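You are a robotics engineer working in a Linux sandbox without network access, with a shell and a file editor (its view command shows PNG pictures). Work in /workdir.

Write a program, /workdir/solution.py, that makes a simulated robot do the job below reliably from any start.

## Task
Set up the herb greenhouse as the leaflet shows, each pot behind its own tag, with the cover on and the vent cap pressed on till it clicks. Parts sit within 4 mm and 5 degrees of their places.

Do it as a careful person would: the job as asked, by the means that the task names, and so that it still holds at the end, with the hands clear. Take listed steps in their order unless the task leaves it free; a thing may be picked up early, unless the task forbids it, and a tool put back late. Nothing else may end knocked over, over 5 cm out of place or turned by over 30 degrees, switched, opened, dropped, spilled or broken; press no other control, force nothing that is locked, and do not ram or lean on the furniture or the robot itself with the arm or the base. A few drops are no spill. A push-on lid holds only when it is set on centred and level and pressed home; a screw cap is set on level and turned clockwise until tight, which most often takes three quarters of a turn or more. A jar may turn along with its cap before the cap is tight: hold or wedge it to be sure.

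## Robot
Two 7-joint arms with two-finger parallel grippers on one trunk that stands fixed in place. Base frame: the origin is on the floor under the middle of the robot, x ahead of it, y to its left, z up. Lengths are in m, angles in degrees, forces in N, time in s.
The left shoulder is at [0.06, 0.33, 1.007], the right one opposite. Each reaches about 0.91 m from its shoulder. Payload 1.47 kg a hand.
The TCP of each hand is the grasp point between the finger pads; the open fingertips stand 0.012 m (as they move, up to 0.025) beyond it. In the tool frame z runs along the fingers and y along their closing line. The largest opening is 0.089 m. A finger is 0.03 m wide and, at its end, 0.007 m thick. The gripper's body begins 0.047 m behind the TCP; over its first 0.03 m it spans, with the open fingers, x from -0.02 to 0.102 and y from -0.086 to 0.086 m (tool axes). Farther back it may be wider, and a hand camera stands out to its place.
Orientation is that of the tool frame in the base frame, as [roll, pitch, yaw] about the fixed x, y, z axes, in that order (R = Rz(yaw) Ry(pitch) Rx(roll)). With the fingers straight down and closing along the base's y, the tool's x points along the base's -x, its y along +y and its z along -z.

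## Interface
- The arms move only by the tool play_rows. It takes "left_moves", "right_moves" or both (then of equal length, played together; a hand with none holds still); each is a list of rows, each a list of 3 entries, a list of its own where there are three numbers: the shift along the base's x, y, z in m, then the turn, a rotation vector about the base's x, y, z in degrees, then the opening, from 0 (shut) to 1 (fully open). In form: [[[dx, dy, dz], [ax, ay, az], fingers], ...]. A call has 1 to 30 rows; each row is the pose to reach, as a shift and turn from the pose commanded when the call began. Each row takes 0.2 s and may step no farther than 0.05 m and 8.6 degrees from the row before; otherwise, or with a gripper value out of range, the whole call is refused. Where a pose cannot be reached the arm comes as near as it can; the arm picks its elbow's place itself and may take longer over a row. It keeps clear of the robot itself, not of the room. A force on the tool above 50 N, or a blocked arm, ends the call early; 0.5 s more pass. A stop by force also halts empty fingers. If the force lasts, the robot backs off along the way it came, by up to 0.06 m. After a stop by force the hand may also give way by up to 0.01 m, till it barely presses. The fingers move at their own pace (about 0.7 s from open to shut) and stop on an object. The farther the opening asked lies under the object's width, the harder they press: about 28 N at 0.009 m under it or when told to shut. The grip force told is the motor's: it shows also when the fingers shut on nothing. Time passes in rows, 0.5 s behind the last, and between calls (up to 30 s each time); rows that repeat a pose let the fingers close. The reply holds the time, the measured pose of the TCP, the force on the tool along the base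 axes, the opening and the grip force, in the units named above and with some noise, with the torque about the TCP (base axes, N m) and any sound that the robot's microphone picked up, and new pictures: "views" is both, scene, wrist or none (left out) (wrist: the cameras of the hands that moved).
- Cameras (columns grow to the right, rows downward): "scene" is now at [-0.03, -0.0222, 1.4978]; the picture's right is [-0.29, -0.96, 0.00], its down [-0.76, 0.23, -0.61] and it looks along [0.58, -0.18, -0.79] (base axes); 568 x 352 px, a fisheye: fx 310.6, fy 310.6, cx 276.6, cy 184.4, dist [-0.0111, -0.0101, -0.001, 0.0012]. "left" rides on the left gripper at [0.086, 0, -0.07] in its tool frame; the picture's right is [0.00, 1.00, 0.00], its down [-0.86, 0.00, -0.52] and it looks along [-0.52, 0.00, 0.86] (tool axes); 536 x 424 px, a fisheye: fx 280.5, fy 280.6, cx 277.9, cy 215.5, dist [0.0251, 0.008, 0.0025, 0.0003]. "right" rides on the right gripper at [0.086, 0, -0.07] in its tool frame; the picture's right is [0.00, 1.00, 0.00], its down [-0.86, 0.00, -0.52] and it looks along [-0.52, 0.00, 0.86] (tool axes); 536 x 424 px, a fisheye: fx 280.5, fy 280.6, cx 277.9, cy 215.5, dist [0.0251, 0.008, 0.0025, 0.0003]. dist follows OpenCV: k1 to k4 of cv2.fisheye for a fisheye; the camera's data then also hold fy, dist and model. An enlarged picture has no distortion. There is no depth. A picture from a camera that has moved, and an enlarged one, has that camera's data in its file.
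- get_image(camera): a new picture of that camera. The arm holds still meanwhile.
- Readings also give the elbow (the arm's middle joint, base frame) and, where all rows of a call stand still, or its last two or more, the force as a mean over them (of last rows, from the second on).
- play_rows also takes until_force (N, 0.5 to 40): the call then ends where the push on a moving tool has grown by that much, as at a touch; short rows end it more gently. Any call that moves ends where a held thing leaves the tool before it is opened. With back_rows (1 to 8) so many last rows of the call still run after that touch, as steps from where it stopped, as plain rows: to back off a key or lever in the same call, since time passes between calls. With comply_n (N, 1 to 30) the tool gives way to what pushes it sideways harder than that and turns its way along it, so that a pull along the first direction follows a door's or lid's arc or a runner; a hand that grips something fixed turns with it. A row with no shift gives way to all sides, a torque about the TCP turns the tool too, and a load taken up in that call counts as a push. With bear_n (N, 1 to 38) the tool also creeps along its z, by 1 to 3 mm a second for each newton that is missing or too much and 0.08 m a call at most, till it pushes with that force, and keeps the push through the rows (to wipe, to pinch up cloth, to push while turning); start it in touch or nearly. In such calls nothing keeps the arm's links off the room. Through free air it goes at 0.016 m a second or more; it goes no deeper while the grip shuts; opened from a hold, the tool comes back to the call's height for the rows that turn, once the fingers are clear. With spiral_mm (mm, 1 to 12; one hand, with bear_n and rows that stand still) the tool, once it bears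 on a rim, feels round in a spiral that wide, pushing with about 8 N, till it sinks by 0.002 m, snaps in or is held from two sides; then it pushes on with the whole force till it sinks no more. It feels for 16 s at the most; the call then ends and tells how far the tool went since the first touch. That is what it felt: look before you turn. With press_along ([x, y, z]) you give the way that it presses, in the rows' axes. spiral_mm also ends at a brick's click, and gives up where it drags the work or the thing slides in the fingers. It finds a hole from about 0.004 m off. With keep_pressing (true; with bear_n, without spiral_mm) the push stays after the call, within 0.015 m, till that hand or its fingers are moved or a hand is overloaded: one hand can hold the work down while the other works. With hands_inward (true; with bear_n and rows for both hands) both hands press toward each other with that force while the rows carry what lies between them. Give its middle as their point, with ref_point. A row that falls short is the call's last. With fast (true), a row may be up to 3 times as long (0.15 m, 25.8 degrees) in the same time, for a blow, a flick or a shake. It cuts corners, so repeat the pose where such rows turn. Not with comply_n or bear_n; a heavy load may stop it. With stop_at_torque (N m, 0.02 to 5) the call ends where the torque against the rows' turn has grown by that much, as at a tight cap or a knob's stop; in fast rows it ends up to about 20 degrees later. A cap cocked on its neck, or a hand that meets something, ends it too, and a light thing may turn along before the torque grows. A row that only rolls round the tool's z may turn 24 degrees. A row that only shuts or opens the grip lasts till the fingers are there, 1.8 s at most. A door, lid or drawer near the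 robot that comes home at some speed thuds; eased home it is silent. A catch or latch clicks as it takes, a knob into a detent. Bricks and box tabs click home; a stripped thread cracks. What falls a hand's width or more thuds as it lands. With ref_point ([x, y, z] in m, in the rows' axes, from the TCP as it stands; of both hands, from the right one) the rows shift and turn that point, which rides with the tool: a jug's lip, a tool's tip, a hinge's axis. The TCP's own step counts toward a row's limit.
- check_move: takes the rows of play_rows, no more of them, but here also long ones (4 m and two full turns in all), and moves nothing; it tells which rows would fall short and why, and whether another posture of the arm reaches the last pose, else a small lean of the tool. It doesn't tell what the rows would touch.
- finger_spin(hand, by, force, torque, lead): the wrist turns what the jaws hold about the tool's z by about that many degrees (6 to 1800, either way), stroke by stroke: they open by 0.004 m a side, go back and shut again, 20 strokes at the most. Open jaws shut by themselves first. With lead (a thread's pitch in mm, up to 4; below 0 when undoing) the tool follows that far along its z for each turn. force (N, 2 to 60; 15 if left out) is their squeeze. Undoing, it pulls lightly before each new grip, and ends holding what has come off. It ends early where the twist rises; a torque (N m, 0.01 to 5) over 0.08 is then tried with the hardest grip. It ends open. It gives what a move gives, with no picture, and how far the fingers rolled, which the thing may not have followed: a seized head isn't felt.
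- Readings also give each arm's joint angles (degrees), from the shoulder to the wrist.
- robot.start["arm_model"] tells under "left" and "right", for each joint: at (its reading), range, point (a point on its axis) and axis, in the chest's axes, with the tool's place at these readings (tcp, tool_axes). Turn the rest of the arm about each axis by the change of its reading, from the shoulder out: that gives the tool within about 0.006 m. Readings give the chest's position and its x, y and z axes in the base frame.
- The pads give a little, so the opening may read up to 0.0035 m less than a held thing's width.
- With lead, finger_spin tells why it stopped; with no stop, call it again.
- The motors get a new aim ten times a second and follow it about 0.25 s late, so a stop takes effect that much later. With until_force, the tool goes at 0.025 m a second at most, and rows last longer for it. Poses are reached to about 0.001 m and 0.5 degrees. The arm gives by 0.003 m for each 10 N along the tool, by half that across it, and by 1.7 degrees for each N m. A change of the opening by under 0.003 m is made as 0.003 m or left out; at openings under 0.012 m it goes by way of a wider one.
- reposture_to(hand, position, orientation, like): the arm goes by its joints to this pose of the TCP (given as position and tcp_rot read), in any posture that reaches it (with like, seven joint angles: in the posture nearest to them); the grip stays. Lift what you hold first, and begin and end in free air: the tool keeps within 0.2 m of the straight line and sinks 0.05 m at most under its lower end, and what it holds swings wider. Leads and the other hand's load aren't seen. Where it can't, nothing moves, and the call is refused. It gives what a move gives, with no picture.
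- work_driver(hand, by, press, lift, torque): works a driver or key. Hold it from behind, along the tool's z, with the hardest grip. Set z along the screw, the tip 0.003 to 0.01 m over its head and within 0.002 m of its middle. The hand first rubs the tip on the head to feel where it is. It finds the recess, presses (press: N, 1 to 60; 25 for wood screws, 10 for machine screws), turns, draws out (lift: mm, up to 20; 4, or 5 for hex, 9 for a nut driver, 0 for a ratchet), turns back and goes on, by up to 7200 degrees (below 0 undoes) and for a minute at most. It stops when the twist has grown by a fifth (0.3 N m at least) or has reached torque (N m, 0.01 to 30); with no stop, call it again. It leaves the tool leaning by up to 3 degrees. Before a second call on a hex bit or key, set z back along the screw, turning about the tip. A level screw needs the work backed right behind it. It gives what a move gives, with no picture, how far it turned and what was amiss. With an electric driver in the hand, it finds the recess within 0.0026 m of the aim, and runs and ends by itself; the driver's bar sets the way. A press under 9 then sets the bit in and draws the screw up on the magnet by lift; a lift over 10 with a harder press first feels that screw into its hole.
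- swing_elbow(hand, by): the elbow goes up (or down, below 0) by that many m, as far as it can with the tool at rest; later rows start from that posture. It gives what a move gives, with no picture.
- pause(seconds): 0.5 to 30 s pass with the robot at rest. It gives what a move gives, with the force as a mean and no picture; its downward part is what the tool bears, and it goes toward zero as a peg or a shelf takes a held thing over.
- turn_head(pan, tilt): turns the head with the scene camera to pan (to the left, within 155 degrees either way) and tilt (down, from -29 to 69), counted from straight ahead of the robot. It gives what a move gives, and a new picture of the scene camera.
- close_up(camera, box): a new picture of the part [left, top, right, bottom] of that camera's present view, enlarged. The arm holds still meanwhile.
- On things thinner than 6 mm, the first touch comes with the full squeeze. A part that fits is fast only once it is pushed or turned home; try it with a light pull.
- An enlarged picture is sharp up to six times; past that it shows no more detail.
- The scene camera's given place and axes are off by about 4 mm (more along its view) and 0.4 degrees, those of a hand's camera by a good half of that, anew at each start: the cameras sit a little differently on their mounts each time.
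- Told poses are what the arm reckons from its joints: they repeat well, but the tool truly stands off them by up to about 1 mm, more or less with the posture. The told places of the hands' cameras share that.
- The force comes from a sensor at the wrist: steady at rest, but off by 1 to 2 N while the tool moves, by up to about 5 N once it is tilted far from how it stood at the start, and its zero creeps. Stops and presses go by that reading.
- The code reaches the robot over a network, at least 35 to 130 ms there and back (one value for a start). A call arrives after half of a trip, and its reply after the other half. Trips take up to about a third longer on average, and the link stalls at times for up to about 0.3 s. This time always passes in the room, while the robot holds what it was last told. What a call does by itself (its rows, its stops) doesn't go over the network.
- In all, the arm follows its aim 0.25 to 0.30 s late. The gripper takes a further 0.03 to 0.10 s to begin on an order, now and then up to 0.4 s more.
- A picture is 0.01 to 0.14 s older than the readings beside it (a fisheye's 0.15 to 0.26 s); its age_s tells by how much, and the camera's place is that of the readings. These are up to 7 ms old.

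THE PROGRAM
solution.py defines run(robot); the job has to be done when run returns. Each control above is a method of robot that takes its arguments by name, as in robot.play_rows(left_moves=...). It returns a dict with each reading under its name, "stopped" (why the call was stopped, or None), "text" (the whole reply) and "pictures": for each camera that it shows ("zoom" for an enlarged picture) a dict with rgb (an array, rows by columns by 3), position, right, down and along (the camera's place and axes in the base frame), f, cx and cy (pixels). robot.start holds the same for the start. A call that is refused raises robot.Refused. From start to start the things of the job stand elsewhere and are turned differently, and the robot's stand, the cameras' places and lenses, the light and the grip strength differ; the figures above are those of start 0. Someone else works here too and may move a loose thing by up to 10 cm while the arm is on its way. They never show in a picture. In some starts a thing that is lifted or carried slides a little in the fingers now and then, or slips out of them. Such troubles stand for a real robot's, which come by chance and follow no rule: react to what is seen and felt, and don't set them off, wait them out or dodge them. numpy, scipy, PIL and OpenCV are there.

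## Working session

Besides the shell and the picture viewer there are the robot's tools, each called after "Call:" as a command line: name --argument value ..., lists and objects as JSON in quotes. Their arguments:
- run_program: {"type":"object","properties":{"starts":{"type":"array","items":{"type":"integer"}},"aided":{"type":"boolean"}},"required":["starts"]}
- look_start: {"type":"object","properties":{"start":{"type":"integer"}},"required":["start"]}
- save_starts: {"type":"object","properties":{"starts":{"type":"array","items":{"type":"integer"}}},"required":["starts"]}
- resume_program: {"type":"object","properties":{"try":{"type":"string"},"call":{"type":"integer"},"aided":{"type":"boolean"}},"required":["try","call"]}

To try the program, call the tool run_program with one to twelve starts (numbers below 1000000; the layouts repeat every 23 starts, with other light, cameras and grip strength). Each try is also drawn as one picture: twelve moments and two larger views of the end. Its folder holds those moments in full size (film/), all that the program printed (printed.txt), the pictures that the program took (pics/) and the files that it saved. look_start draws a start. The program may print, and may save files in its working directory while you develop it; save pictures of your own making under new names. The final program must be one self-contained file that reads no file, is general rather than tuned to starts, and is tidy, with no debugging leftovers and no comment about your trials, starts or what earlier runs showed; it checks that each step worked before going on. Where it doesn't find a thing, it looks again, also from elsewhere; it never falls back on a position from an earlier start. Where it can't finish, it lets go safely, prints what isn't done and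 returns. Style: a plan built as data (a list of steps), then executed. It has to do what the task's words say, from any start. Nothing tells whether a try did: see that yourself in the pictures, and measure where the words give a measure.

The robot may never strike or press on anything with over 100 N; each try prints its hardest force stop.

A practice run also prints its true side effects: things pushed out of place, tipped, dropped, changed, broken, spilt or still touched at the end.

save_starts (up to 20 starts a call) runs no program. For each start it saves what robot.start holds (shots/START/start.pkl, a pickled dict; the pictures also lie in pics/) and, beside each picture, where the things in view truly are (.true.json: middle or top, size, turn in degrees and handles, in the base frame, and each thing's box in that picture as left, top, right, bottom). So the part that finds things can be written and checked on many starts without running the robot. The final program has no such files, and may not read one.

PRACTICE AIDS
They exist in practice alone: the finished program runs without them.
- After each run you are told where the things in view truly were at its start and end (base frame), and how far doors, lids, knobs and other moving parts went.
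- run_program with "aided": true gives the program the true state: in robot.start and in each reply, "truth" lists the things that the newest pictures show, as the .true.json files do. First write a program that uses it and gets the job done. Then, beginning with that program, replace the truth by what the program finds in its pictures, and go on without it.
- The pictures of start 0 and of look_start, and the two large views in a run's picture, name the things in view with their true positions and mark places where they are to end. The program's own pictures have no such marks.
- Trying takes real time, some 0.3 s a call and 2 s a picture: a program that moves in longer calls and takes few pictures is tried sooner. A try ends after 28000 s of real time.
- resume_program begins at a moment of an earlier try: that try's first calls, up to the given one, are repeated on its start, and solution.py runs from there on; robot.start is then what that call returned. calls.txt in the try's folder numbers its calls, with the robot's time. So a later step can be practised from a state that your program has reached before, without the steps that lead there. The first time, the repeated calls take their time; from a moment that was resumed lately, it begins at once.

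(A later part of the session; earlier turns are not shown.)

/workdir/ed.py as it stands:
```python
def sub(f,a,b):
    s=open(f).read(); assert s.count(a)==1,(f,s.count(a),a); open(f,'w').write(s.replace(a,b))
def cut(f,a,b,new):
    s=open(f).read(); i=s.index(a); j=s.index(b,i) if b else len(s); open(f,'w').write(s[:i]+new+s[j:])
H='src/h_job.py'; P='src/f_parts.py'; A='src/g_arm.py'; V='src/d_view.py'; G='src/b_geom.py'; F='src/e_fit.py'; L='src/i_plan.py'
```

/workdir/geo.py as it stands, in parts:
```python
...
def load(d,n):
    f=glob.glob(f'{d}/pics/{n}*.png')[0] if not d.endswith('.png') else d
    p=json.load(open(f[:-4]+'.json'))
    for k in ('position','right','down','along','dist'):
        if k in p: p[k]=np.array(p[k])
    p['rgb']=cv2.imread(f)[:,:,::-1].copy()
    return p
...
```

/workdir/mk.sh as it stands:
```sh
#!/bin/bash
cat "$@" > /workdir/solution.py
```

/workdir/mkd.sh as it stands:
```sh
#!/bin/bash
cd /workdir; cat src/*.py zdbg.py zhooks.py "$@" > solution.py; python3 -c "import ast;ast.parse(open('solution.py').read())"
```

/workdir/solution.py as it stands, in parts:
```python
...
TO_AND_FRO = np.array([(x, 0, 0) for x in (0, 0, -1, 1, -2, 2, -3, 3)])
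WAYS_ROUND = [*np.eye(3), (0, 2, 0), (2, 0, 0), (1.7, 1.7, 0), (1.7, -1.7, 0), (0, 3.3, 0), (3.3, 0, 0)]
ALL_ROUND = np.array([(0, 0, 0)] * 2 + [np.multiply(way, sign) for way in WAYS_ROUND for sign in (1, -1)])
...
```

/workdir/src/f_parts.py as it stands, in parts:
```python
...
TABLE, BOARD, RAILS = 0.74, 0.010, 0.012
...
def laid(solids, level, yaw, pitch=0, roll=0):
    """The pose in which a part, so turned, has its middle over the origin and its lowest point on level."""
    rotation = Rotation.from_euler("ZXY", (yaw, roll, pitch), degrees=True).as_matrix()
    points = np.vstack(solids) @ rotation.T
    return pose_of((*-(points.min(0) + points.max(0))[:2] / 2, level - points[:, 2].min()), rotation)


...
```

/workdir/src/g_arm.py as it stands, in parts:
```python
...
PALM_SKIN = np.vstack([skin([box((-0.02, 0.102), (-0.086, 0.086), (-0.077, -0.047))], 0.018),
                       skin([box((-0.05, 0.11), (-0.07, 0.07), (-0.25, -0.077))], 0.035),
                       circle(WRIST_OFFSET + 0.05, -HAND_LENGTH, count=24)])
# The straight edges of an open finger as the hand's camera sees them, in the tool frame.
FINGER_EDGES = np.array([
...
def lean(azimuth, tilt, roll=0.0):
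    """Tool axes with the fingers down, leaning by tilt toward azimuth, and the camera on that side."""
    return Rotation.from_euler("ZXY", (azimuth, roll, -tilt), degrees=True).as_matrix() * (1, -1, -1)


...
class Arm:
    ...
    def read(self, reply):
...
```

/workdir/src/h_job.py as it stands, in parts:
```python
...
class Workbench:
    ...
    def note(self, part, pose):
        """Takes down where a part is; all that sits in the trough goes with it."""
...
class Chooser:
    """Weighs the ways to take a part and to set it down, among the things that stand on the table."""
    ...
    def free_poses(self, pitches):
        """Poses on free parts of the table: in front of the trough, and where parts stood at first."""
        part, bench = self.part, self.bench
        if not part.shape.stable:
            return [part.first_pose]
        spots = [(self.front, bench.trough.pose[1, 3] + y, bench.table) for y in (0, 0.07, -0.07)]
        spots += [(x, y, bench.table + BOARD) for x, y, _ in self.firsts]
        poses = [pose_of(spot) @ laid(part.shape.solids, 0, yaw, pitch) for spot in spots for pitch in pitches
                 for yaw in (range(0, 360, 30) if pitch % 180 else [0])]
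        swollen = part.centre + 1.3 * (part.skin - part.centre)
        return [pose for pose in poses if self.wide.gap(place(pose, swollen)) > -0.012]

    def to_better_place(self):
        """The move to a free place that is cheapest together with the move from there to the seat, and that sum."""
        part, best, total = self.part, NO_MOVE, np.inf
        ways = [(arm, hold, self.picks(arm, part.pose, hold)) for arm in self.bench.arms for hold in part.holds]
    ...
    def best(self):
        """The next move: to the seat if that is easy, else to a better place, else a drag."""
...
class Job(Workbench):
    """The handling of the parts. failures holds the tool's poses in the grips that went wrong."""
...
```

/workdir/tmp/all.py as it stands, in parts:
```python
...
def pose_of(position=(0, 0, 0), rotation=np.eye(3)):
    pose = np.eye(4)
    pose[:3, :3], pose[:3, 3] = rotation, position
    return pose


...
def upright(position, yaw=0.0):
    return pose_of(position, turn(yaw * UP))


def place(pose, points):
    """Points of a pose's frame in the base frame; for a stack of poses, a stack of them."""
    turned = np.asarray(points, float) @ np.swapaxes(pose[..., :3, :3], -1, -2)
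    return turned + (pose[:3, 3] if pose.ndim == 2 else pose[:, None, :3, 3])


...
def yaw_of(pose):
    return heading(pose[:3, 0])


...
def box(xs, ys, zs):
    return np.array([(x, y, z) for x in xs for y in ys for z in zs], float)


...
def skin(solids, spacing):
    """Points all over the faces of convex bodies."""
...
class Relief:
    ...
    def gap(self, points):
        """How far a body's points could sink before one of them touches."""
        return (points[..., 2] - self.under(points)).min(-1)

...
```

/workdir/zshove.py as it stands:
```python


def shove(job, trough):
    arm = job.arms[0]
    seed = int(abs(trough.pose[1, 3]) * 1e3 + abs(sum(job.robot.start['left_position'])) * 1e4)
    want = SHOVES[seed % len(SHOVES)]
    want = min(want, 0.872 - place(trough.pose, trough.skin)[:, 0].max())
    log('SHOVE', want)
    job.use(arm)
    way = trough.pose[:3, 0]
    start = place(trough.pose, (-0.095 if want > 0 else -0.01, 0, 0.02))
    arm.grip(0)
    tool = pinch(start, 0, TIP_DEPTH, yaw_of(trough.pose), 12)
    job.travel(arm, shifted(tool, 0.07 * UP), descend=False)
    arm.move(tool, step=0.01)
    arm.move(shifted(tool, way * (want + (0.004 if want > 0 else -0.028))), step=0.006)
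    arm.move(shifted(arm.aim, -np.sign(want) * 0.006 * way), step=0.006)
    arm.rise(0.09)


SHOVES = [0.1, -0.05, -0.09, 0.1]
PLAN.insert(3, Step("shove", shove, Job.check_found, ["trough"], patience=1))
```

```bash
cd /workdir && grep -h 'TAKE deck seat' runs/04[568]_start*/log.txt | sed -E 's/.*seat ([0-9.]+) (.) \[ *[-0-9.]+ +([-0-9.]+).*/\2 \3/' | sort | uniq -c; grep -l 'met something over the deck' runs/0[34]*/printed.txt; python3 - <<'E'
exec(open('ed.py').read())
sub(A,'''                       skin([box((-0.05, 0.11), (-0.07, 0.07), (-0.25, -0.077))], 0.035),
''','''                       skin([box((-0.05, 0.11), (-0.07, 0.07), (-0.25, -0.077))], 0.035),
                       box((-0.05, 0.11), np.linspace(-0.07, 0.07, 15), (-0.077,)),
''')
sub(H,'''        if not part.shape.stable:
            return [part.first_pose]
        spots = [(self.front, bench.trough.pose[1, 3] + y, bench.table) for y in (0, 0.07, -0.07)]
        spots += [(x, y, bench.table + BOARD) for x, y, _ in self.firsts]
        poses = [pose_of(spot) @ laid(part.shape.solids, 0, yaw, pitch) for spot in spots for pitch in pitches
                 for yaw in (range(0, 360, 30) if pitch % 180 else [0])]
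        swollen = part.centre + 1.3 * (part.skin - part.centre)
        return [pose for pose in poses if self.wide.gap(place(pose, swollen)) > -0.012]
''','''        spots = [(self.front, bench.trough.pose[1, 3] + y, bench.table) for y in (0, 0.07, -0.07)]
        spots += [(x, y, bench.table + BOARD) for x, y, _ in self.firsts]
        own = [] if part.shape.stable else [part.first_pose]
        if own:
            spots, pitches = spots[:1], [0]
        poses = [pose_of(spot) @ laid(part.shape.solids, 0, yaw, pitch) for spot in spots for pitch in pitches
                 for yaw in (range(0, 360, 30) if pitch % 180 else [0])]
        swollen = part.centre + 1.3 * (part.skin - part.centre)
        return own + [pose for pose in poses if self.wide.gap(place(pose, swollen)) > -0.012]
''')
sub(H,'''        """Poses on free parts of the table: in front of the trough, and where parts stood at first."""
''','''        """Poses on free parts of the table: in front of the trough, and where parts stood at first.

        A large part has room only in its own place, or right in front of the trough.
        """
''')
E
cat > tmp/t2.py <<'E'
import glob,types,pickle
exec(''.join(open(f).read() for f in sorted(glob.glob('src/*.py'))))
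st=pickle.load(open('shots/1/start.pkl','rb'))
rob=types.SimpleNamespace(start=st)
def setup(tr,deck,cover,dy):
    J=Job(rob); P=J.parts
    J.note(P['trough'],upright((*tr[:2],0.74),tr[2]))
    J.note(P['deck'],upright((*deck[:2],0.765),deck[2])); J.note(P['cover'],upright((*cover[:2],0.75),cover[2]))
    for n,x,y in (('basil pot',.675,.24),('chives pot',.765,.24),('sage pot',.585,.24),('basil tag',.766,.34),('chives tag',.636,.34),('sage tag',.701,.34),('cap',.575,.34)):
        J.note(P[n],upright((x,y+dy,0.75)))
    return J
def show(m): return f'{m.purpose} {m.cost:.2f} {m.arm.side[0]} {m.lean.round(0)} -> {m.target[:3,3].round(3)} y{yaw_of(m.target):.0f}' if m.arm else 'none'
for tr,deck,cover,dy in [((.706,.112,6),(.696,-.153,87),(.69,-.284,87),.1),((.725,.092,8),(.693,-.152,92),(.698,-.283,92),.1),((.709,.103,-1),(.687,-.15,91),(.69,-.281,91),.1),((.739,.005,-4),(.687,-.24,95),(.698,-.371,95),0),((.734,-.005,16),(.698,-.252,83),(.683,-.382,83),0),((.718,-.049,-15),(.699,-.315,85),(.689,-.445,85),-.05),
   ((.789,.121,6),(.696,-.153,87),(.69,-.284,87),.1),((.787,.1,7),(.693,-.152,92),(.698,-.283,92),.1),((.765,.11,7),(.693,-.152,92),(.698,-.283,92),.1),((.75,.11,7),(.693,-.152,92),(.698,-.283,92),.1),((.80,.0,0),(.687,-.24,95),(.698,-.371,95),0),((.80,-.05,0),(.699,-.315,85),(.689,-.445,85),-.05)]:
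    J=setup(tr,deck,cover,dy); out=[]
    for n in ('deck','cover'):
        p=J.parts[n]; J.worker=J.arms[1]
        for _ in range(2):
            try: m=Chooser(J,p).best()
            except Trouble as e: out.append(str(e)); break
            out.append(n+' '+show(m)); p.pose=m.target
            if m.purpose=='seat': break
    print(tr,*out,sep='\n    ')
E
python3 tmp/t2.py
```

```text
     29 r 20.
      7 r 25.
      1 r 40.
(0.706, 0.112, 6)
    deck seat 0.28 r [87. 25.  0.  0.] -> [0.706 0.112 0.794] y6
    cover seat 0.21 r [-63.  30.   0.   0.] -> [0.706 0.112 0.794] y-174
(0.725, 0.092, 8)
    deck seat 0.30 r [-268.   25.    0.    0.] -> [0.725 0.092 0.794] y8
    cover seat 0.26 r [-58.  30.   0.   0.] -> [0.725 0.092 0.794] y-172
(0.709, 0.103, -1)
    deck seat 0.31 r [-269.   25.    0.    0.] -> [0.709 0.103 0.794] y-1
    cover seat 0.16 r [-44.  30.   0.   0.] -> [0.709 0.103 0.794] y179
(0.739, 0.005, -4)
    deck seat 0.26 r [-265.   20.    0.    0.] -> [0.739 0.005 0.794] y-4
    cover seat 0.12 r [-40.  25.   0.   0.] -> [0.739 0.005 0.794] y176
(0.734, -0.005, 16)
    deck seat 0.18 r [83. 20.  0.  0.] -> [ 0.734 -0.005  0.794] y16
    cover seat 0.13 r [68. 25.  0.  0.] -> [ 0.734 -0.005  0.794] y16
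(0.718, -0.049, -15)
    deck seat 0.24 r [85. 20.  0.  0.] -> [ 0.718 -0.049  0.794] y-15
    cover seat 0.10 r [-35.  25.   0.   0.] -> [ 0.718 -0.049  0.794] y165
(0.789, 0.121, 6)
    deck aside 0.12 r [87.  0.  0.  0.] -> [0.575 0.121 0.743] y0
    deck seat 0.61 r [ 0. 45.  0.  0.] -> [0.789 0.121 0.794] y6
    cover seat 1.12 r [-63.  45.   0.   0.] -> [0.789 0.121 0.794] y-174
(0.787, 0.1, 7)
    deck aside 0.12 r [-268.    0.    0.    0.] -> [0.575 0.1   0.743] y0
    deck seat 0.45 r [ 0. 40.  0.  0.] -> [0.787 0.1   0.794] y7
    cover seat 0.86 r [-58.  45.   0.   0.] -> [0.787 0.1   0.794] y-173
(0.765, 0.11, 7)
    deck aside 0.12 r [-268.    0.    0.    0.] -> [0.575 0.11  0.743] y0
    deck seat 0.27 r [ 0. 35.  0.  0.] -> [0.765 0.11  0.794] y7
    cover seat 0.66 r [-58.  40.   0.   0.] -> [0.765 0.11  0.794] y-173
(0.75, 0.11, 7)
    deck seat 0.78 r [-268.   25.    0.    0.] -> [0.75  0.11  0.794] y7
    cover seat 0.52 r [-58.  40.   0.   0.] -> [0.75  0.11  0.794] y-173
(0.8, 0.0, 0)
    deck seat 0.55 r [-265.   25.    0.    0.] -> [0.8   0.    0.794] y0
    cover seat 0.43 r [-55.  35.   0.   0.] -> [0.8   0.    0.794] y180
(0.8, -0.05, 0)
    deck seat 0.32 r [85. 25.  0.  0.] -> [ 0.8   -0.05   0.794] y0
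    cover seat 0.30 r [-65.  35.   0.   0.] -> [ 0.8   -0.05   0.794] y180
```

```bash
cd /workdir && sed -i 's/^SHOVES = .*/SHOVES = [0.1]/' zshove.py && ./mkd.sh zshove.py
```

```text
(no output)
```

Call:
run_program --starts '[166,170,174,189,183,176]' --aided true

```text
start 166: the program ran to its end; ended at 616 s after 333 calls; force stops 0; side effects: none; picture: runs/056_start166/film.png
truly, at the start (base frame, m): herb trough middle [0.706, 0.112, 0.771], turned -84.0 degrees; pot deck middle [0.696, -0.153, 0.777], turned -3.0 degrees; basil pot middle [0.675, 0.34, 0.789], turned -90.0 degrees; basil tag middle [0.765, 0.44, 0.775], turned -90.0 degrees; chives pot middle [0.75, 0.338, 0.789], turned -91.0 degrees; chives tag middle [0.635, 0.44, 0.775], turned -90.0 degrees; sage pot middle [0.585, 0.34, 0.789], turned 10.0 degrees; sage tag middle [0.7, 0.44, 0.775], turned -90.0 degrees; clear cover middle [0.69, -0.284, 0.798], turned -3.0 degrees; vent cap middle [0.575, 0.44, 0.757], turned -90.0 degrees; left herb greenhouse board middle [0.69, 0.385, 0.758], turned -90.0 degrees
truly, at the end (base frame, m): herb trough middle [0.79, 0.122, 0.771], turned -84.0 degrees; pot deck middle [0.791, 0.122, 0.805], turned -84.0 degrees; basil pot middle [0.796, 0.2, 0.793], turned -84.0 degrees; basil tag middle [0.747, 0.195, 0.807], turned -84.0 degrees; chives pot middle [0.805, 0.123, 0.793], turned -85.0 degrees; chives tag middle [0.755, 0.118, 0.807], turned -84.0 degrees; sage pot middle [0.813, 0.045, 0.793], turned 1.0 degrees; sage tag middle [0.763, 0.04, 0.807], turned -84.0 degrees; clear cover middle [0.792, 0.122, 0.842], turned 96.0 degrees; vent cap middle [0.792, 0.122, 0.889], turned -66.0 degrees; left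 herb greenhouse board middle [0.69, 0.385, 0.758], turned -90.0 degrees
feel for the table: the trough is no longer where it was
The greenhouse is set up.
calls 333 time 615.5

start 170: the program ran to its end; ended at 619 s after 317 calls; force stops 0; side effects: none; picture: runs/056_start170/film.png
truly, at the start (base frame, m): herb trough middle [0.725, 0.092, 0.771], turned -82.0 degrees; pot deck middle [0.693, -0.152, 0.777], turned 2.0 degrees; basil pot middle [0.669, 0.338, 0.789], turned -88.0 degrees; basil tag middle [0.755, 0.441, 0.775], turned -88.0 degrees; chives pot middle [0.771, 0.329, 0.789], turned -146.0 degrees; chives tag middle [0.625, 0.436, 0.775], turned -88.0 degrees; sage pot middle [0.579, 0.334, 0.789], turned 12.0 degrees; sage tag middle [0.69, 0.439, 0.775], turned -88.0 degrees; clear cover middle [0.698, -0.283, 0.798], turned 2.0 degrees; vent cap middle [0.575, 0.418, 0.757], turned -61.0 degrees; right herb greenhouse board middle [0.695, -0.217, 0.751], turned -88.0 degrees; left herb greenhouse board middle [0.682, 0.383, 0.758], turned -88.0 degrees
truly, at the end (base frame, m): herb trough middle [0.786, 0.1, 0.771], turned -82.0 degrees; pot deck middle [0.787, 0.101, 0.805], turned -82.0 degrees; basil pot middle [0.79, 0.18, 0.793], turned -83.0 degrees; basil tag middle [0.741, 0.173, 0.807], turned -82.0 degrees; chives pot middle [0.801, 0.103, 0.793], turned -139.0 degrees; chives tag middle [0.751, 0.095, 0.807], turned -82.0 degrees; sage pot middle [0.812, 0.025, 0.793], turned 4.0 degrees; sage tag middle [0.762, 0.018, 0.807], turned -83.0 degrees; clear cover middle [0.786, 0.101, 0.842], turned 97.0 degrees; vent cap middle [0.786, 0.101, 0.889], turned -111.0 degrees; left herb greenhouse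 board middle [0.681, 0.383, 0.758], turned -88.0 degrees
feel for the table: the trough is no longer where it was
hang the basil pot in its hole: the basil pot slipped out of the fingers
The greenhouse is set up.
calls 317 time 619.0

start 174: the program ran to its end; ended at 895 s after 476 calls; force stops 0; side effects: none; picture: runs/056_start174/film.png
truly, at the start (base frame, m): herb trough middle [0.709, 0.103, 0.771], turned -91.0 degrees; pot deck middle [0.687, -0.15, 0.777], turned 1.0 degrees; basil pot middle [0.687, 0.341, 0.789], turned -91.0 degrees; basil tag middle [0.779, 0.44, 0.775], turned -91.0 degrees; chives pot middle [0.777, 0.34, 0.789], turned -41.0 degrees; chives tag middle [0.649, 0.442, 0.775], turned -91.0 degrees; sage pot middle [0.597, 0.343, 0.789], turned 9.0 degrees; sage tag middle [0.714, 0.441, 0.775], turned -91.0 degrees; clear cover middle [0.69, -0.281, 0.798], turned 1.0 degrees; vent cap middle [0.579, 0.453, 0.757], turned -123.0 degrees; left herb greenhouse board middle [0.703, 0.386, 0.758], turned -91.0 degrees
truly, at the end (base frame, m): herb trough middle [0.803, 0.102, 0.771], turned -91.0 degrees; pot deck middle [0.804, 0.101, 0.805], turned -91.0 degrees; basil pot middle [0.819, 0.18, 0.793], turned -91.0 degrees; basil tag middle [0.77, 0.18, 0.807], turned -91.0 degrees; chives pot middle [0.817, 0.1, 0.793], turned -44.0 degrees; chives tag middle [0.768, 0.102, 0.807], turned -91.0 degrees; sage pot middle [0.815, 0.023, 0.793], turned 12.0 degrees; sage tag middle [0.766, 0.024, 0.807], turned -91.0 degrees; clear cover middle [0.804, 0.101, 0.842], turned 89.0 degrees; vent cap middle [0.804, 0.101, 0.889], turned 161.0 degrees; left herb greenhouse board middle [0.703, 0.386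, 0.758], turned -91.0 degrees
feel for the table: the trough is no longer where it was
put the cover on: the cover does not go down on its seat
set the cap on the vent: the fingers did not close on the cap
The greenhouse is set up.
calls 476 time 895.1

start 189: the program ran to its end; ended at 505 s after 268 calls; force stops 0; side effects: none; picture: runs/056_start189/film.png
truly, at the start (base frame, m): herb trough middle [0.706, 0.112, 0.771], turned -84.0 degrees; pot deck middle [0.696, -0.153, 0.777], turned -3.0 degrees; basil pot middle [0.675, 0.34, 0.789], turned -90.0 degrees; basil tag middle [0.765, 0.44, 0.775], turned -90.0 degrees; chives pot middle [0.75, 0.338, 0.789], turned -91.0 degrees; chives tag middle [0.635, 0.44, 0.775], turned -90.0 degrees; sage pot middle [0.585, 0.34, 0.789], turned 10.0 degrees; sage tag middle [0.7, 0.44, 0.775], turned -90.0 degrees; clear cover middle [0.69, -0.284, 0.798], turned -3.0 degrees; vent cap middle [0.575, 0.44, 0.757], turned -90.0 degrees
truly, at the end (base frame, m): herb trough middle [0.682, 0.074, 0.771], turned -90.0 degrees; pot deck middle [0.683, 0.075, 0.805], turned -90.0 degrees; basil pot middle [0.696, 0.153, 0.793], turned -89.0 degrees; basil tag middle [0.647, 0.152, 0.807], turned -90.0 degrees; chives pot middle [0.697, 0.076, 0.793], turned -89.0 degrees; chives tag middle [0.647, 0.074, 0.807], turned -90.0 degrees; sage pot middle [0.698, -0.002, 0.793], turned 14.0 degrees; sage tag middle [0.648, -0.004, 0.807], turned -90.0 degrees; clear cover middle [0.682, 0.075, 0.842], turned 90.0 degrees; vent cap middle [0.682, 0.075, 0.889], turned -73.0 degrees; left herb greenhouse board middle [0.69, 0.385, 0.758], turned -90.0 degrees
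feel for the table: the trough is no longer where it was
The greenhouse is set up.
calls 268 time 505.2

start 183: the program ran to its end; ended at 612 s after 320 calls; force stops 0; side effects: none; picture: runs/056_start183/film.png
truly, at the start (base frame, m): herb trough middle [0.734, -0.005, 0.771], turned -74.0 degrees; pot deck middle [0.698, -0.252, 0.777], turned -7.0 degrees; basil pot middle [0.675, 0.24, 0.789], turned -90.0 degrees; basil tag middle [0.766, 0.34, 0.775], turned -90.0 degrees; chives pot middle [0.765, 0.24, 0.789], turned -40.0 degrees; chives tag middle [0.636, 0.34, 0.775], turned -90.0 degrees; sage pot middle [0.585, 0.24, 0.789], turned 10.0 degrees; sage tag middle [0.701, 0.34, 0.775], turned -90.0 degrees; clear cover middle [0.683, -0.382, 0.798], turned -7.0 degrees; vent cap middle [0.586, 0.329, 0.757], turned -41.0 degrees; right herb greenhouse board middle [0.691, -0.317, 0.751], turned -97.0 degrees
truly, at the end (base frame, m): herb trough middle [0.767, 0.003, 0.771], turned -74.0 degrees; pot deck middle [0.768, 0.004, 0.805], turned -74.0 degrees; basil pot middle [0.76, 0.083, 0.793], turned -74.0 degrees; basil tag middle [0.712, 0.07, 0.807], turned -74.0 degrees; chives pot middle [0.781, 0.007, 0.793], turned -25.0 degrees; chives tag middle [0.733, -0.006, 0.807], turned -74.0 degrees; sage pot middle [0.802, -0.067, 0.793], turned -6.0 degrees; sage tag middle [0.754, -0.081, 0.807], turned 106.0 degrees; clear cover middle [0.767, 0.004, 0.842], turned -74.0 degrees; vent cap middle [0.767, 0.004, 0.889], turned -113.0 degrees; right herb greenhouse board middle [0.691, -0.317, 0.751], turned -97.0 degrees
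feel for the table: the trough is no longer where it was
lay the deck in the trough: the deck does not sit in its place
The greenhouse is set up.
calls 320 time 612.1

start 176: the program ran to its end; ended at 549 s after 294 calls; force stops 0; side effects: none; picture: runs/056_start176/film.png
truly, at the start (base frame, m): herb trough middle [0.715, -0.004, 0.771], turned -78.0 degrees; pot deck middle [0.677, -0.244, 0.777], turned -2.0 degrees; basil pot middle [0.675, 0.24, 0.789], turned -90.0 degrees; basil tag middle [0.766, 0.34, 0.775], turned -90.0 degrees; chives pot middle [0.765, 0.24, 0.789], turned -40.0 degrees; chives tag middle [0.636, 0.34, 0.775], turned -90.0 degrees; sage pot middle [0.585, 0.24, 0.789], turned 10.0 degrees; sage tag middle [0.701, 0.34, 0.775], turned -90.0 degrees; clear cover middle [0.672, -0.375, 0.798], turned -2.0 degrees; vent cap middle [0.575, 0.34, 0.757], turned -90.0 degrees; right herb greenhouse board middle [0.674, -0.309, 0.751], turned -92.0 degrees
truly, at the end (base frame, m): herb trough middle [0.775, 0.009, 0.771], turned -78.0 degrees; pot deck middle [0.775, 0.009, 0.805], turned -78.0 degrees; basil pot middle [0.773, 0.088, 0.793], turned -79.0 degrees; basil tag middle [0.725, 0.078, 0.807], turned -78.0 degrees; chives pot middle [0.79, 0.012, 0.793], turned -29.0 degrees; chives tag middle [0.74, 0.001, 0.807], turned -78.0 degrees; sage pot middle [0.805, -0.064, 0.793], turned -10.0 degrees; sage tag middle [0.755, -0.075, 0.807], turned -78.0 degrees; clear cover middle [0.776, 0.01, 0.842], turned 102.0 degrees; vent cap middle [0.776, 0.01, 0.889], turned -63.0 degrees; right herb greenhouse board middle [0.674, -0.309, 0.751], turned -92.0 degrees
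feel for the table: the trough is no longer where it was
The greenhouse is set up.
calls 294 time 549.5
```

```bash
cd /workdir && grep -A22 'SHOVE' runs/056_start189/log.txt | cut -c1-170; echo ....; grep -A200 'PUT deck' runs/056_start183/log.txt | grep -v ' play ' | cut -c1-190 | head -34
```

```text
[ 32  56.9] SHOVE 0.09113059203899065
[ 33  60.1] . l play 2 [ 668.4 -126.8  944.7] w 0.0 g 18.0 F [0.  0.  0.5] [ 22  42  21  75 -21  36  11]  
[ 34  63.2] . l play 12 [620.4 103.5 856.2] w 0.0 g 18.2 F [-0.1 -0.3  0.7] [ 14  26  11 104 -16  41  41]  
[ 35  66.0] . l play 11 [620.7 104.2 786.7] w 0.0 g 17.5 F [-0.1 -0.1  0.6] [ 16  33   8 106 -20  32  44]  
[ 36  70.7] . l play 20 [711.2 109.7 785.9] w 0.0 g 17.5 F [-8.2 -1.8  3.1] [ 13  48   9  80 -17  42  36]  
[ 37  72.5] . l play 6 [708.8 113.2 786.4] w 0.0 g 18.0 F [-0.1 -0.4  0.2] [ 13  47   8  82 -17  41  36]  
[ 38  74.8] . l play 8 [709.  113.4 876.2] w 0.0 g 17.4 F [ 0.1 -0.2  0.1] [ 13  40  10  79 -15  51  34]  
[ 39  75.8]  . l play 2 [709.  113.4 876. ] w 0.0 g 17.8 F [ 0.  -0.3  0.2] [ 13  40  10  79 -15  51  34]  
[ 40  78.3]  . l play 9 [602.8  98.3 849.1] w 0.0 g 18.0 F [ 0.  -0.3  0.5] [  4  22  19 116 -15  25  10]  
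[ 41  80.7]  . l play 19 [602.5  98.5 821.9] w 0.0 g 18.1 F [-0.6 -0.1  1.1] [  6  25  17 117 -17  22  12] stopped in row 9 (left hand): the force on the tool changed by 
[ 41  80.7] touch 54.7
[ 42  82.9] . l play 8 [602.7  98.4 904.5] w 0.0 g 18.1 F [-0.2 -0.1  0.3] [  3  17  22 114 -10  33   7]  
[ 43  85.4] . l play 9 [719.7 110.1 946.2] w 0.0888 g 0.1 F [-0.3 -0.1  0.3] [  6  36  17  76 -13  54   7]  
[ 44  85.4] search trough 0.77 rest 0 [680.2  73.7 740. ] y-0.2 t0.0 | err [-1.8 -0.3  0. ] yaw -0.2 true tilt 0
[ 44  85.4] === RECOVER
[ 45  87.3]  . l play 5 [720.1 109.4 966.4] w 0.0888 g 0.0 F [-0.1 -0.1  0.2] [  7  36  17  74 -12  58   6]  
[ 46  88.9]  . l play 2 [720.1 109.6 966.2] w 0.0 g 17.9 F [-0.1 -0.2  0.2] [  7  36  17  74 -12  58   6]  
[ 47  91.6]  . l play 10 [575.5  71.7 849. ] w 0.0 g 17.7 F [ 0.  -0.2  0.3] [  7  20  19 120 -15  24  10]  
[ 48  96.0]  . l play 19 [575.8  71.2 775.7] w 0.0 g 17.8 F [ 0.  -0.2  0.3] [ 12  29  13 120 -21  14  16]  
[ 49  97.8]  . l play 10 [575.8  70.9 768.2] w 0.0 g 17.8 F [ 0.  -0.2  0.4] [ 13  30  12 120 -22  14  16] stopped in row 6 (left hand): the force on the tool changed by 
[ 49  97.8] touch 1.0
[ 50 100.1] . l play 8 [576.1  71.  850.3] w 0.0 g 17.7 F [-0.1 -0.1  0.2] [  8  20  19 119 -15  24  10]  
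[ 51 102.5] . l play 9 [693.1  69.8 946.4] w 0.0888 g 0.0 F [-0.2 -0.1  0.3] [  9  34  18  80 -12  53   7]  
....
[ 63 125.2] === PUT deck
[ 65 127.4]  search trough 1.00 rest 0 [766.7   3.8 740. ] y15.8 t0.0 | err [-0.3  0.8  0. ] yaw -0.2 true tilt 0
[ 67 130.6]  search deck 1.00 rest 0 [ 698.  -251.7  765. ] y83.3 t0.0 | err [-0.   0.3  0. ] yaw 0.3 true tilt 0
[ 67 130.6]  TAKE deck seat 0.19 r [83.3 20.   0.   0. ] -> [766.7   3.8 793.7] y15.8 t0.0
[ 69 136.0]  take deck sup 0.94 seen 0.98 moved [ 0.2 -0.5  0.8  0.   0.   0. ] | err [ 0.2 -0.2  0.8] yaw 0.3 true tilt 0
[ 69 136.0]     check sup 1.00 seen 0.97
[ 74 148.7]  load(1) deck sup 0.97 seen 0.96 moved [-0.1 -0.1  0.4 -0.   0.  -0.1] | err [-0.2  0.1  0.7] yaw 0.0 true tilt 0
[ 74 148.7]  trough trough sup 0.91 seen 0.43 moved [-0.4 -1.2  0.   0.   0.   0. ] | err [-0.7 -0.4  0. ] yaw -0.2 true tilt 0
[ 77 153.1]  load(1) deck sup 0.96 seen 0.96 moved [-0.1 -0.  -0.   0.  -0.1  0. ] | err [-0.7  0.3  1.2] yaw 0.1 true tilt 0
[ 78 155.2]  trim deck [0.6, 0.77, 0.83]
[ 82 159.2]  trim left [1.14, 0.43, 0.44] calls 4
[ 83 161.7]  let go deck over seat [0.8 0.8 2.5]
[ 88 166.8]  TROUBLE in check_seated the deck does not sit in its place
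[ 88 166.8] seated deck sup 0.94 seen 1.00 moved [ 0.9  0.4  6.3  1.  -4.7  0. ] | err [-0.4 -0.1  1. ] yaw -0.1 true tilt 7
[ 88 166.8] seated deck sup 0.79 seen 1.00 moved [ 1.3  0.8  5.7  0.2 -2.9 -0. ] | err [0.4 0.5 0.4] yaw -0.2 true tilt 7
[ 88 166.8] === RECOVER
[ 89 168.5] === PUT deck
[ 91 170.6]  search trough 1.00 rest 0 [766.3   3.7 740. ] y15.8 t0.0 | err [-0.7  0.7  0. ] yaw -0.2 true tilt 0
[ 93 172.6]  search deck 1.00 rest 7 [768.1   4.9 799.6] y15.9 t5.8 | err [-0.   0.6  0.5] yaw -0.1 true tilt 7
[ 97 185.8]   search deck 0.99 rest 7 [767.7   4.7 799.4] y15.8 t5.4 | err [-0.4  0.4  0.4] yaw -0.2 true tilt 7
[ 97 185.8]   search deck 1.00 rest 7 [767.8   5.  799.5] y16.0 t6.3 | err [-0.5  0.7  0.4] yaw -0.0 true tilt 7
[ 97 185.8]  closer deck 0.98 rest 6 [767.7   4.9 799.6] y15.9 t6.0 | err [-0.5  0.5  0.5] yaw -0.1 true tilt 7
[ 97 185.8]  TAKE deck seat 0.09 r [15.9 30.   0.   0. ] -> [766.3   3.7 793.7] y15.8 t0.0
[ 99 200.2]  take deck sup 0.97 seen 0.96 moved [ 0.   0.   0.1  0.  -0.2  0. ] | err [-0.5  0.5  0.6] yaw -0.1 true tilt 7
[ 99 200.2]     check sup 0.95 seen 0.97
[104 209.4]  load(1) deck sup 0.99 seen 0.96 moved [-0.2 -0.1  0.2  0.1 -0.3 -0. ] | err [-0.3  0.4  0.5] yaw -0.2 true tilt 0
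[104 209.4]  trough trough sup 0.93 seen 0.42 moved [ 0.1 -0.7  0.   0.   0.  -0.1] | err [-0.6  0.   0. ] yaw -0.2 true tilt 0
[107 213.8]  load(1) deck sup 0.98 seen 0.96 moved [-0.1 -0.  -0.1 -0.  -0.  -0. ] | err [-0.5 -0.4  0.7] yaw -0.2 true tilt 0
[108 215.8]  trim deck [0.34, 0.29, 0.68]
[108 215.8]  trim left [0.34, 0.29, 0.68] calls 0
[109 218.4]  let go deck over seat [0.5 0.1 0. ]
[112 221.4] seated deck sup 0.96 seen 1.00 moved [ 0.3  0.2 -0.6 -0.3  0.3 -0.1] | err [-0.3 -0.   0.1] yaw -0.3 true tilt 0
[112 221.4] === PUT sage pot
[114 225.0]  search sage pot 0.92 rest 0 [584.7 240.4 750. ] y0.0 t0.0 | err [-0.3  0.4  0. ] yaw 0.0 true tilt 0
```

```bash
cd /workdir && grep -A900 'PUT cover' runs/056_start174/log.txt | grep -vE ' play | trim ' | cut -c1-190 | awk 'NR<=14 || NR>=26' | head -70; grep -A900 'PUT cover' runs/056_start174/log.txt | grep 'stopped' | cut -c1-100 | head -24
```

```text
[243 465.7] === PUT cover
[245 472.2]  . l repo 0 [ 450.   528.  1049.6] w 0.0888 g 0.1 F [ 0.1  0.  -0.2] [-30 -15   0 122   6  65 -31]  
[247 477.5]  search trough 1.00 rest 0 [802.4 100.6 740. ] y-0.6 t0.0 | err [-0.6 -1.4  0. ] yaw 0.4 true tilt 0
[249 481.2]  search cover 0.97 rest 0 [ 689.1 -281.7  750. ] y-88.7 t0.0 | err [-0.9 -0.7  0.5] yaw 0.3 true tilt 0
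[249 481.2]  TAKE cover seat 1.12 r [-58.7  45.    0.    0. ] -> [802.4 100.6 793.7] y-0.6 t0.0
[251 485.3]  take cover sup 0.88 seen 1.00 moved [0.3 1.2 0.2 0.  0.  0.4] | err [-0.6  0.5  0.7] yaw 0.7 true tilt 0
[251 485.3]     check sup 1.00 seen 1.00
[257 500.5]  load(1) cover sup 0.91 seen 0.84 moved [ 0.5 -0.  -0.6 -0.1 -0.2 -0.5] | err [-1.1  0.4 -0.3] yaw -0.3 true tilt 0
[257 500.5]   search trough 0.73 rest 0 [802.2 102.5 740. ] y-1.2 t0.0 | err [-0.8  0.5  0. ] yaw -0.2 true tilt 0
[257 500.5]  trough trough sup 0.71 seen 0.64 moved [-0.2  1.9  0.   0.   0.  -0.5] | err [-0.8  0.4  0. ] yaw -0.2 true tilt 0
[259 502.6]  load(1) cover sup 0.87 seen 0.84 moved [-0.  -0.   0.  -0.   0.   0.1] | err [-0.5  0.7 -0.8] yaw 0.3 true tilt 0
[266 513.8]  load(1) cover sup 0.86 seen 0.84 moved [-0.6 -0.9  0.1 -0.6  0.4 -0.2] | err [-0.7 -0.1 -0.1] yaw 0.2 true tilt 1
[272 523.9]  load(1) cover sup 0.88 seen 0.83 moved [-0.4 -0.4  0.  -0.2  0.2 -0. ] | err [-0.8  0.7 -0.1] yaw 0.2 true tilt 0
[279 535.2]  load(1) cover sup 0.97 seen 0.83 moved [-0.6 -0.1 -0.1 -0.1  0.4 -0.1] | err [-0.5  0.5 -0.3] yaw 0.6 true tilt 1
[352 658.9]  load(1) cover sup 0.98 seen 0.80 moved [-0.9 -0.2 -0.1 -0.2  0.6 -0.1] | err [-0.6  0.4 -0.6] yaw 0.1 true tilt 1
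[357 668.2]  load(1) cover sup 0.90 seen 0.81 moved [ 1.   0.3  0.2  0.2 -0.6 -0.1] | err [-0.4 -0.3 -0.7] yaw 0.0 true tilt 1
[362 677.3]  load(1) cover sup 0.89 seen 0.80 moved [-2.  -0.2 -0.2 -0.1  1.2 -0.9] | err [-1.4  0.1 -1.4] yaw -0.4 true tilt 1
[367 686.5]  load(1) cover sup 0.92 seen 0.81 moved [ 0.6 -0.9  0.3 -0.6 -0.3  0.7] | err [-0.7  0.9 -1. ] yaw -0.1 true tilt 0
[372 695.7]  load(1) cover sup 0.95 seen 0.79 moved [-1.  -0.1 -0.1 -0.   0.6 -0.4] | err [-1.7  0.  -1. ] yaw 0.0 true tilt 1
[375 703.0]  TROUBLE in put the cover does not go down on its seat
[375 703.0] === RECOVER
[375 703.0]  SET DOWN [ 689.1 -281.7  750. ] y-88.7 t0.0
[378 715.5]   let go cover over seat [-112.5 -382.4  -44.2]
[381 720.2] === LOOK OVER
[383 723.9]  search cover 0.97 rest 1 [ 688.3 -283.7  748.6] y91.4 t0.8 | err [-1.3 -1.1 -0.9] yaw 0.4 true tilt 0
[387 731.4]   search cover 0.93 rest 1 [ 693.9 -283.9  742.4] y91.2 t4.0 | err [ 1.4  0.5 -7.2] yaw 0.2 true tilt 0
[387 731.4]   search cover 0.99 rest 1 [ 690.3 -280.1  750.8] y91.3 t1.3 | err [0.  0.8 1.3] yaw 0.3 true tilt 0
[387 731.4]  closer cover 0.77 rest 1 [ 689.8 -280.5  750.2] y91.0 t1.1 | err [-0.3  0.6  0.7] yaw 0.0 true tilt 0
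[388 731.4]  seated sage pot sup 0.76 seen 1.00 moved [-1.3  1.6 -1.2 -0.3  0.  -0.3] | err [-1.1  0.2 -1.5] yaw 0.0 true tilt 0
[389 731.4]  seated chives pot sup 0.83 seen 1.00 moved [-0.2  1.2 -2.1 -0.3  0.  -0.3] | err [-1.1  1.9 -2.4] yaw 0.0 true tilt 0
[392 739.3]  seated basil pot sup 1.00 seen 1.00 moved [ 0.8  0.5  0.3 -0.5  0.3  0.1] | err [-1.  -0.7 -0. ] yaw 0.0 true tilt 0
[392 739.3]  seated basil pot sup 0.25 seen 0.12 moved [-0.8 -0.3 -0.8  0.  -0.3 -0. ] | err [-3.  -1.9 -1.1] yaw 0.0 true tilt 0
[395 742.0]  seated sage tag sup 0.99 seen 0.86 moved [0.  0.6 0.3 0.  0.  0.2] | err [-1.  -0.3  0.5] yaw 0.6 true tilt 0
[395 742.0]  seated sage tag sup 0.00 seen 0.00 moved [0. 0. 0. 0. 0. 0.] | err [-1.  -1.   0.2] yaw 0.4 true tilt 0
[396 742.0]  seated chives tag sup 0.96 seen 0.82 moved [ 0.7  0.7 -0.9  0.   0.   0.1] | err [-1.4 -0.3 -0.7] yaw 0.5 true tilt 0
[397 742.0]  seated basil tag sup 0.98 seen 0.60 moved [ 1.3  0.3 -0.8  0.   0.  -0.1] | err [-1.9 -0.7 -0.6] yaw 0.3 true tilt 0
[397 742.0] === PUT cover
[399 744.6]  search trough 1.00 rest 0 [802.1 101.5 740. ] y-0.9 t0.0 | err [-0.9 -0.5  0. ] yaw 0.1 true tilt 0
[401 748.5]  search cover 0.97 rest 1 [ 687.9 -283.2  748.6] y91.4 t0.7 | err [-1.7 -0.7 -0.9] yaw 0.4 true tilt 0
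[405 756.0]   search cover 0.92 rest 3 [ 687.2 -284.4  745.4] y91.6 t2.6 | err [-1.9 -0.5 -4.1] yaw 0.6 true tilt 0
[405 756.0]   search cover 0.99 rest 1 [ 689.9 -280.1  750.8] y91.3 t1.3 | err [-0.3  0.8  1.3] yaw 0.3 true tilt 0
[405 756.0]  closer cover 0.81 rest 0 [ 689.5 -282.2  750.1] y-88.6 t0.0 | err [-0.5 -0.2  0.6] yaw 0.4 true tilt 0
[405 756.0]  TAKE cover seat 2.15 r [-43.6  45.    0.   -0.3] -> [802.1 101.5 793.7] y-0.9 t0.0
[407 764.1]  take cover sup 0.98 seen 1.00 moved [-0.3  0.4 -0.1  0.   0.   0.1] | err [-0.7  0.2  0.5] yaw 0.5 true tilt 0
[407 764.1]     check sup 1.00 seen 1.00
[413 779.6]  load(1) cover sup 0.93 seen 0.80 moved [ 0.6  0.2 -0.6 -0.2 -0.1 -0.2] | err [-0.8  0.8 -0.3] yaw -0.4 true tilt 0
[413 779.6]   search trough 0.77 rest 0 [802.5 102.5 740. ] y-1.1 t0.0 | err [-0.5  0.5  0. ] yaw -0.1 true tilt 0
[413 779.6]  trough trough sup 0.78 seen 0.59 moved [ 0.4  1.   0.   0.   0.  -0.1] | err [-0.5  0.5  0. ] yaw -0.1 true tilt 0
[415 781.7]  load(1) cover sup 0.91 seen 0.80 moved [-0.1 -0.   0.1 -0.   0.   0. ] | err [-0.6  0.4 -0. ] yaw 0.2 true tilt 0
[418 788.9]  let go cover over seat [ 1.   0.1 -0.1]
[421 792.0] seated cover sup 1.00 seen 1.00 moved [ 1.1 -0.3  0.8  0.   0.   0.1] | err [-0.8  0.2  1. ] yaw 0.2 true tilt 0
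[425 800.5] touch 0.4
[426 802.4] === PUT cap
[428 808.8]  . r repo 0 [ 450.3 -528.5 1050.3] w 0.0 g 22.5 F [ 0.2 -0.1 -0.3] [-29 -15   0 121   5  65 -31]  
[430 811.6]  search cap 1.00 rest 0 [579.9 453.6 750. ] y0.0 t0.0 | err [0.9 0.6 0. ] yaw 0.0 true tilt 0
[430 811.6]  way up [579.9 453.6 750. ] y0.0 t0.0 | err [0.9 0.6 0. ] yaw 0.0 true tilt 0
[430 811.6]  TAKE cap seat 0.51 l [-45.  30.   0.   0.] -> [803.2 101.2 883.7] y29.1 t0.0
[432 815.4]  take cap sup 0.74 seen 1.00 moved [-1.1 -0.4  0.2  0.   0.   0. ] | err [-0.2  0.2  0.2] yaw 0.0 true tilt 0
[432 815.4]     check sup 1.00 seen 1.00
[434 820.6]  TROUBLE in put the fingers did not close on the cap
[434 820.6] === RECOVER
[435 822.2] === PUT cap
[437 825.9]  search trough 0.88 rest 0 [803.6 101.9 740. ] y-1.4 t0.0 | err [ 0.6 -0.1  0. ] yaw -0.4 true tilt 0
[439 829.8]  search cap 1.00 rest 0 [638.  399.7 750. ] y0.0 t0.0 | err [0.  0.7 0. ] yaw 0.0 true tilt 0
[443 835.4]   search cap 1.00 rest 0 [638.1 398.9 750. ] y0.0 t0.0 | err [ 0.1 -0.1  0. ] yaw 0.0 true tilt 0
[443 835.4]   search cap 1.00 rest 0 [637.5 399.1 750. ] y0.0 t0.0 | err [-0.5  0.1  0. ] yaw 0.0 true tilt 0
[443 835.4]  closer cap 1.04 rest 0 [637.8 399.  749.8] y0.0 t0.0 | err [-0.2  0.  -0.2] yaw 0.0 true tilt 0
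[443 835.4]  way up [637.8 399.  749.8] y0.0 t0.0 | err [-0.2  0.  -0.2] yaw 0.0 true tilt 0
[443 835.4]  TAKE cap seat 0.56 l [60. 30.  0.  0.] -> [804.7 101.6 883.7] y-76.4 t0.0
[445 839.9]  take cap sup 0.75 seen 1.00 moved [-0.1  0.1 -0.1  0.   0.   0. ] | err [-0.3  0.1 -0.2] yaw 0.0 true tilt 0
[263 510.1]  . r play 12 [795.7  96.8 909.2] w 0.0277 g 27.7 F [-0.1  0.1 -0.7] [ 17  63  25  54 -40
[269 520.2]  . r play 12 [796.2  96.7 909.6] w 0.0277 g 28.1 F [-0.6  0.1  0.2] [ 17  63  24  54 -39
[276 531.5]  . r play 12 [796.8  96.5 910.3] w 0.0277 g 28.1 F [-0.6 -0.4  0.4] [ 18  62  22  55 -38
[285 544.9]  . r play 12 [794.7  96.5 909.5] w 0.0277 g 28.1 F [-0.3  0.3  0.6] [ 18  62  22  56 -37
[290 554.0]  . r play 12 [795.6  97.9 909.5] w 0.0277 g 27.5 F [-0.2  0.4  0.2] [ 18  62  21  56 -36
[299 567.6]  . r play 12 [795.9  96.1 910.1] w 0.0277 g 27.6 F [-0.3  0.   0.2] [ 18  62  20  56 -35
[304 576.7]  . r play 12 [796.4  96.7 910.2] w 0.0277 g 27.7 F [-0.2 -0.3  0.1] [ 18  62  21  57 -34
[313 590.0]  . r play 12 [795.7  95.8 910.2] w 0.0277 g 28.5 F [-0.7  0.   0.6] [ 19  61  18  57 -33
[318 599.2]  . r play 12 [796.   99.1 909.8] w 0.0277 g 28.5 F [-0.7 -0.6  0.6] [ 20  61  17  57 -32
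[323 608.3]  . r play 12 [794.9  94.3 909.7] w 0.0277 g 28.0 F [-0.5 -0.2  0.8] [ 20  60  17  58 -32
[329 618.5]  . r play 12 [797.2  96.1 910. ] w 0.0277 g 28.3 F [ 0.1 -0.1  0.1] [ 20  61  17  57 -30
[334 627.7]  . r play 12 [793.4  95.9 910. ] w 0.0277 g 28.0 F [0.1 0.3 0.4] [ 20  60  16  60 -30  1
[339 636.8]  . r play 12 [797.   98.2 909.8] w 0.0277 g 28.3 F [-0.1 -0.1  0.9] [ 21  61  15  58 -29
[344 646.1]  . r play 12 [793.3  94.3 909.9] w 0.0277 g 28.0 F [ 0.2 -0.5  0.4] [ 20  59  15  61 -29
[349 655.2]  . r play 12 [796.6  94.3 910.1] w 0.0277 g 27.4 F [-0.4 -0.5  0.7] [ 21  60  14  60 -28
[354 664.5]  . r play 12 [793.7  97.5 908.6] w 0.0277 g 28.3 F [-0.4 -0.2 -1.2] [ 21  60  14  60 -27
[359 673.6]  . r play 12 [795.7 100.  909.8] w 0.0277 g 27.8 F [0.7 0.4 0.6] [ 22  60  13  58 -26  1
[364 682.8]  . r play 12 [793.3  93.  909.2] w 0.0277 g 27.9 F [0.  0.6 0.5] [ 22  59  12  62 -26  1
[369 692.0]  . r play 12 [798.2  96.3 909.5] w 0.0277 g 27.7 F [-0.3  0.   0.2] [ 22  60  12  60 -25
[374 701.1]  . r play 12 [790.9  96.3 909.5] w 0.0277 g 27.9 F [0.1 0.2 0.2] [ 22  58  12  63 -25  1
[378 715.5]   . r play 24 [ 684.6 -273.6  857.6] w 0.0277 g 27.5 F [-0.6  0.2  0.2] [ 60  46 -51 104
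[418 788.9]  . r play 12 [794.1  93.3 902.3] w 0.0281 g 28.1 F [0.1 0.3 0.1] [ 14  64  28  55 -17  2
[425 800.5]  . r play 9 [800.7  65.3 897.8] w 0.0 g 21.9 F [-0.1  0.   1. ] [ 22  64  14  46 -18  35
[456 864.1]  . l play 10 [802.3 102.  913.5] w 0.037 g 28.2 F [0.5 0.8 0.1] [15 46  3 70 -5 35  5] s
```

```bash
cd /workdir && python3 - <<'E'
exec(open('ed.py').read())
sub(P,'''WAYS_ROUND = [*np.eye(3), (0, 2, 0), (2, 0, 0), (1.7,''','''WAYS_ROUND = [*np.eye(3), (0, 2, 0), (2, 0, 0), (0, 0, 2), (1.7,''')
E
./mk.sh src/*.py && awk 'length>120' solution.py | wc -l && python3 -c "import solution" && cp solution.py old/solution_057.py && cp -r src old/src13
```

```text
0
```

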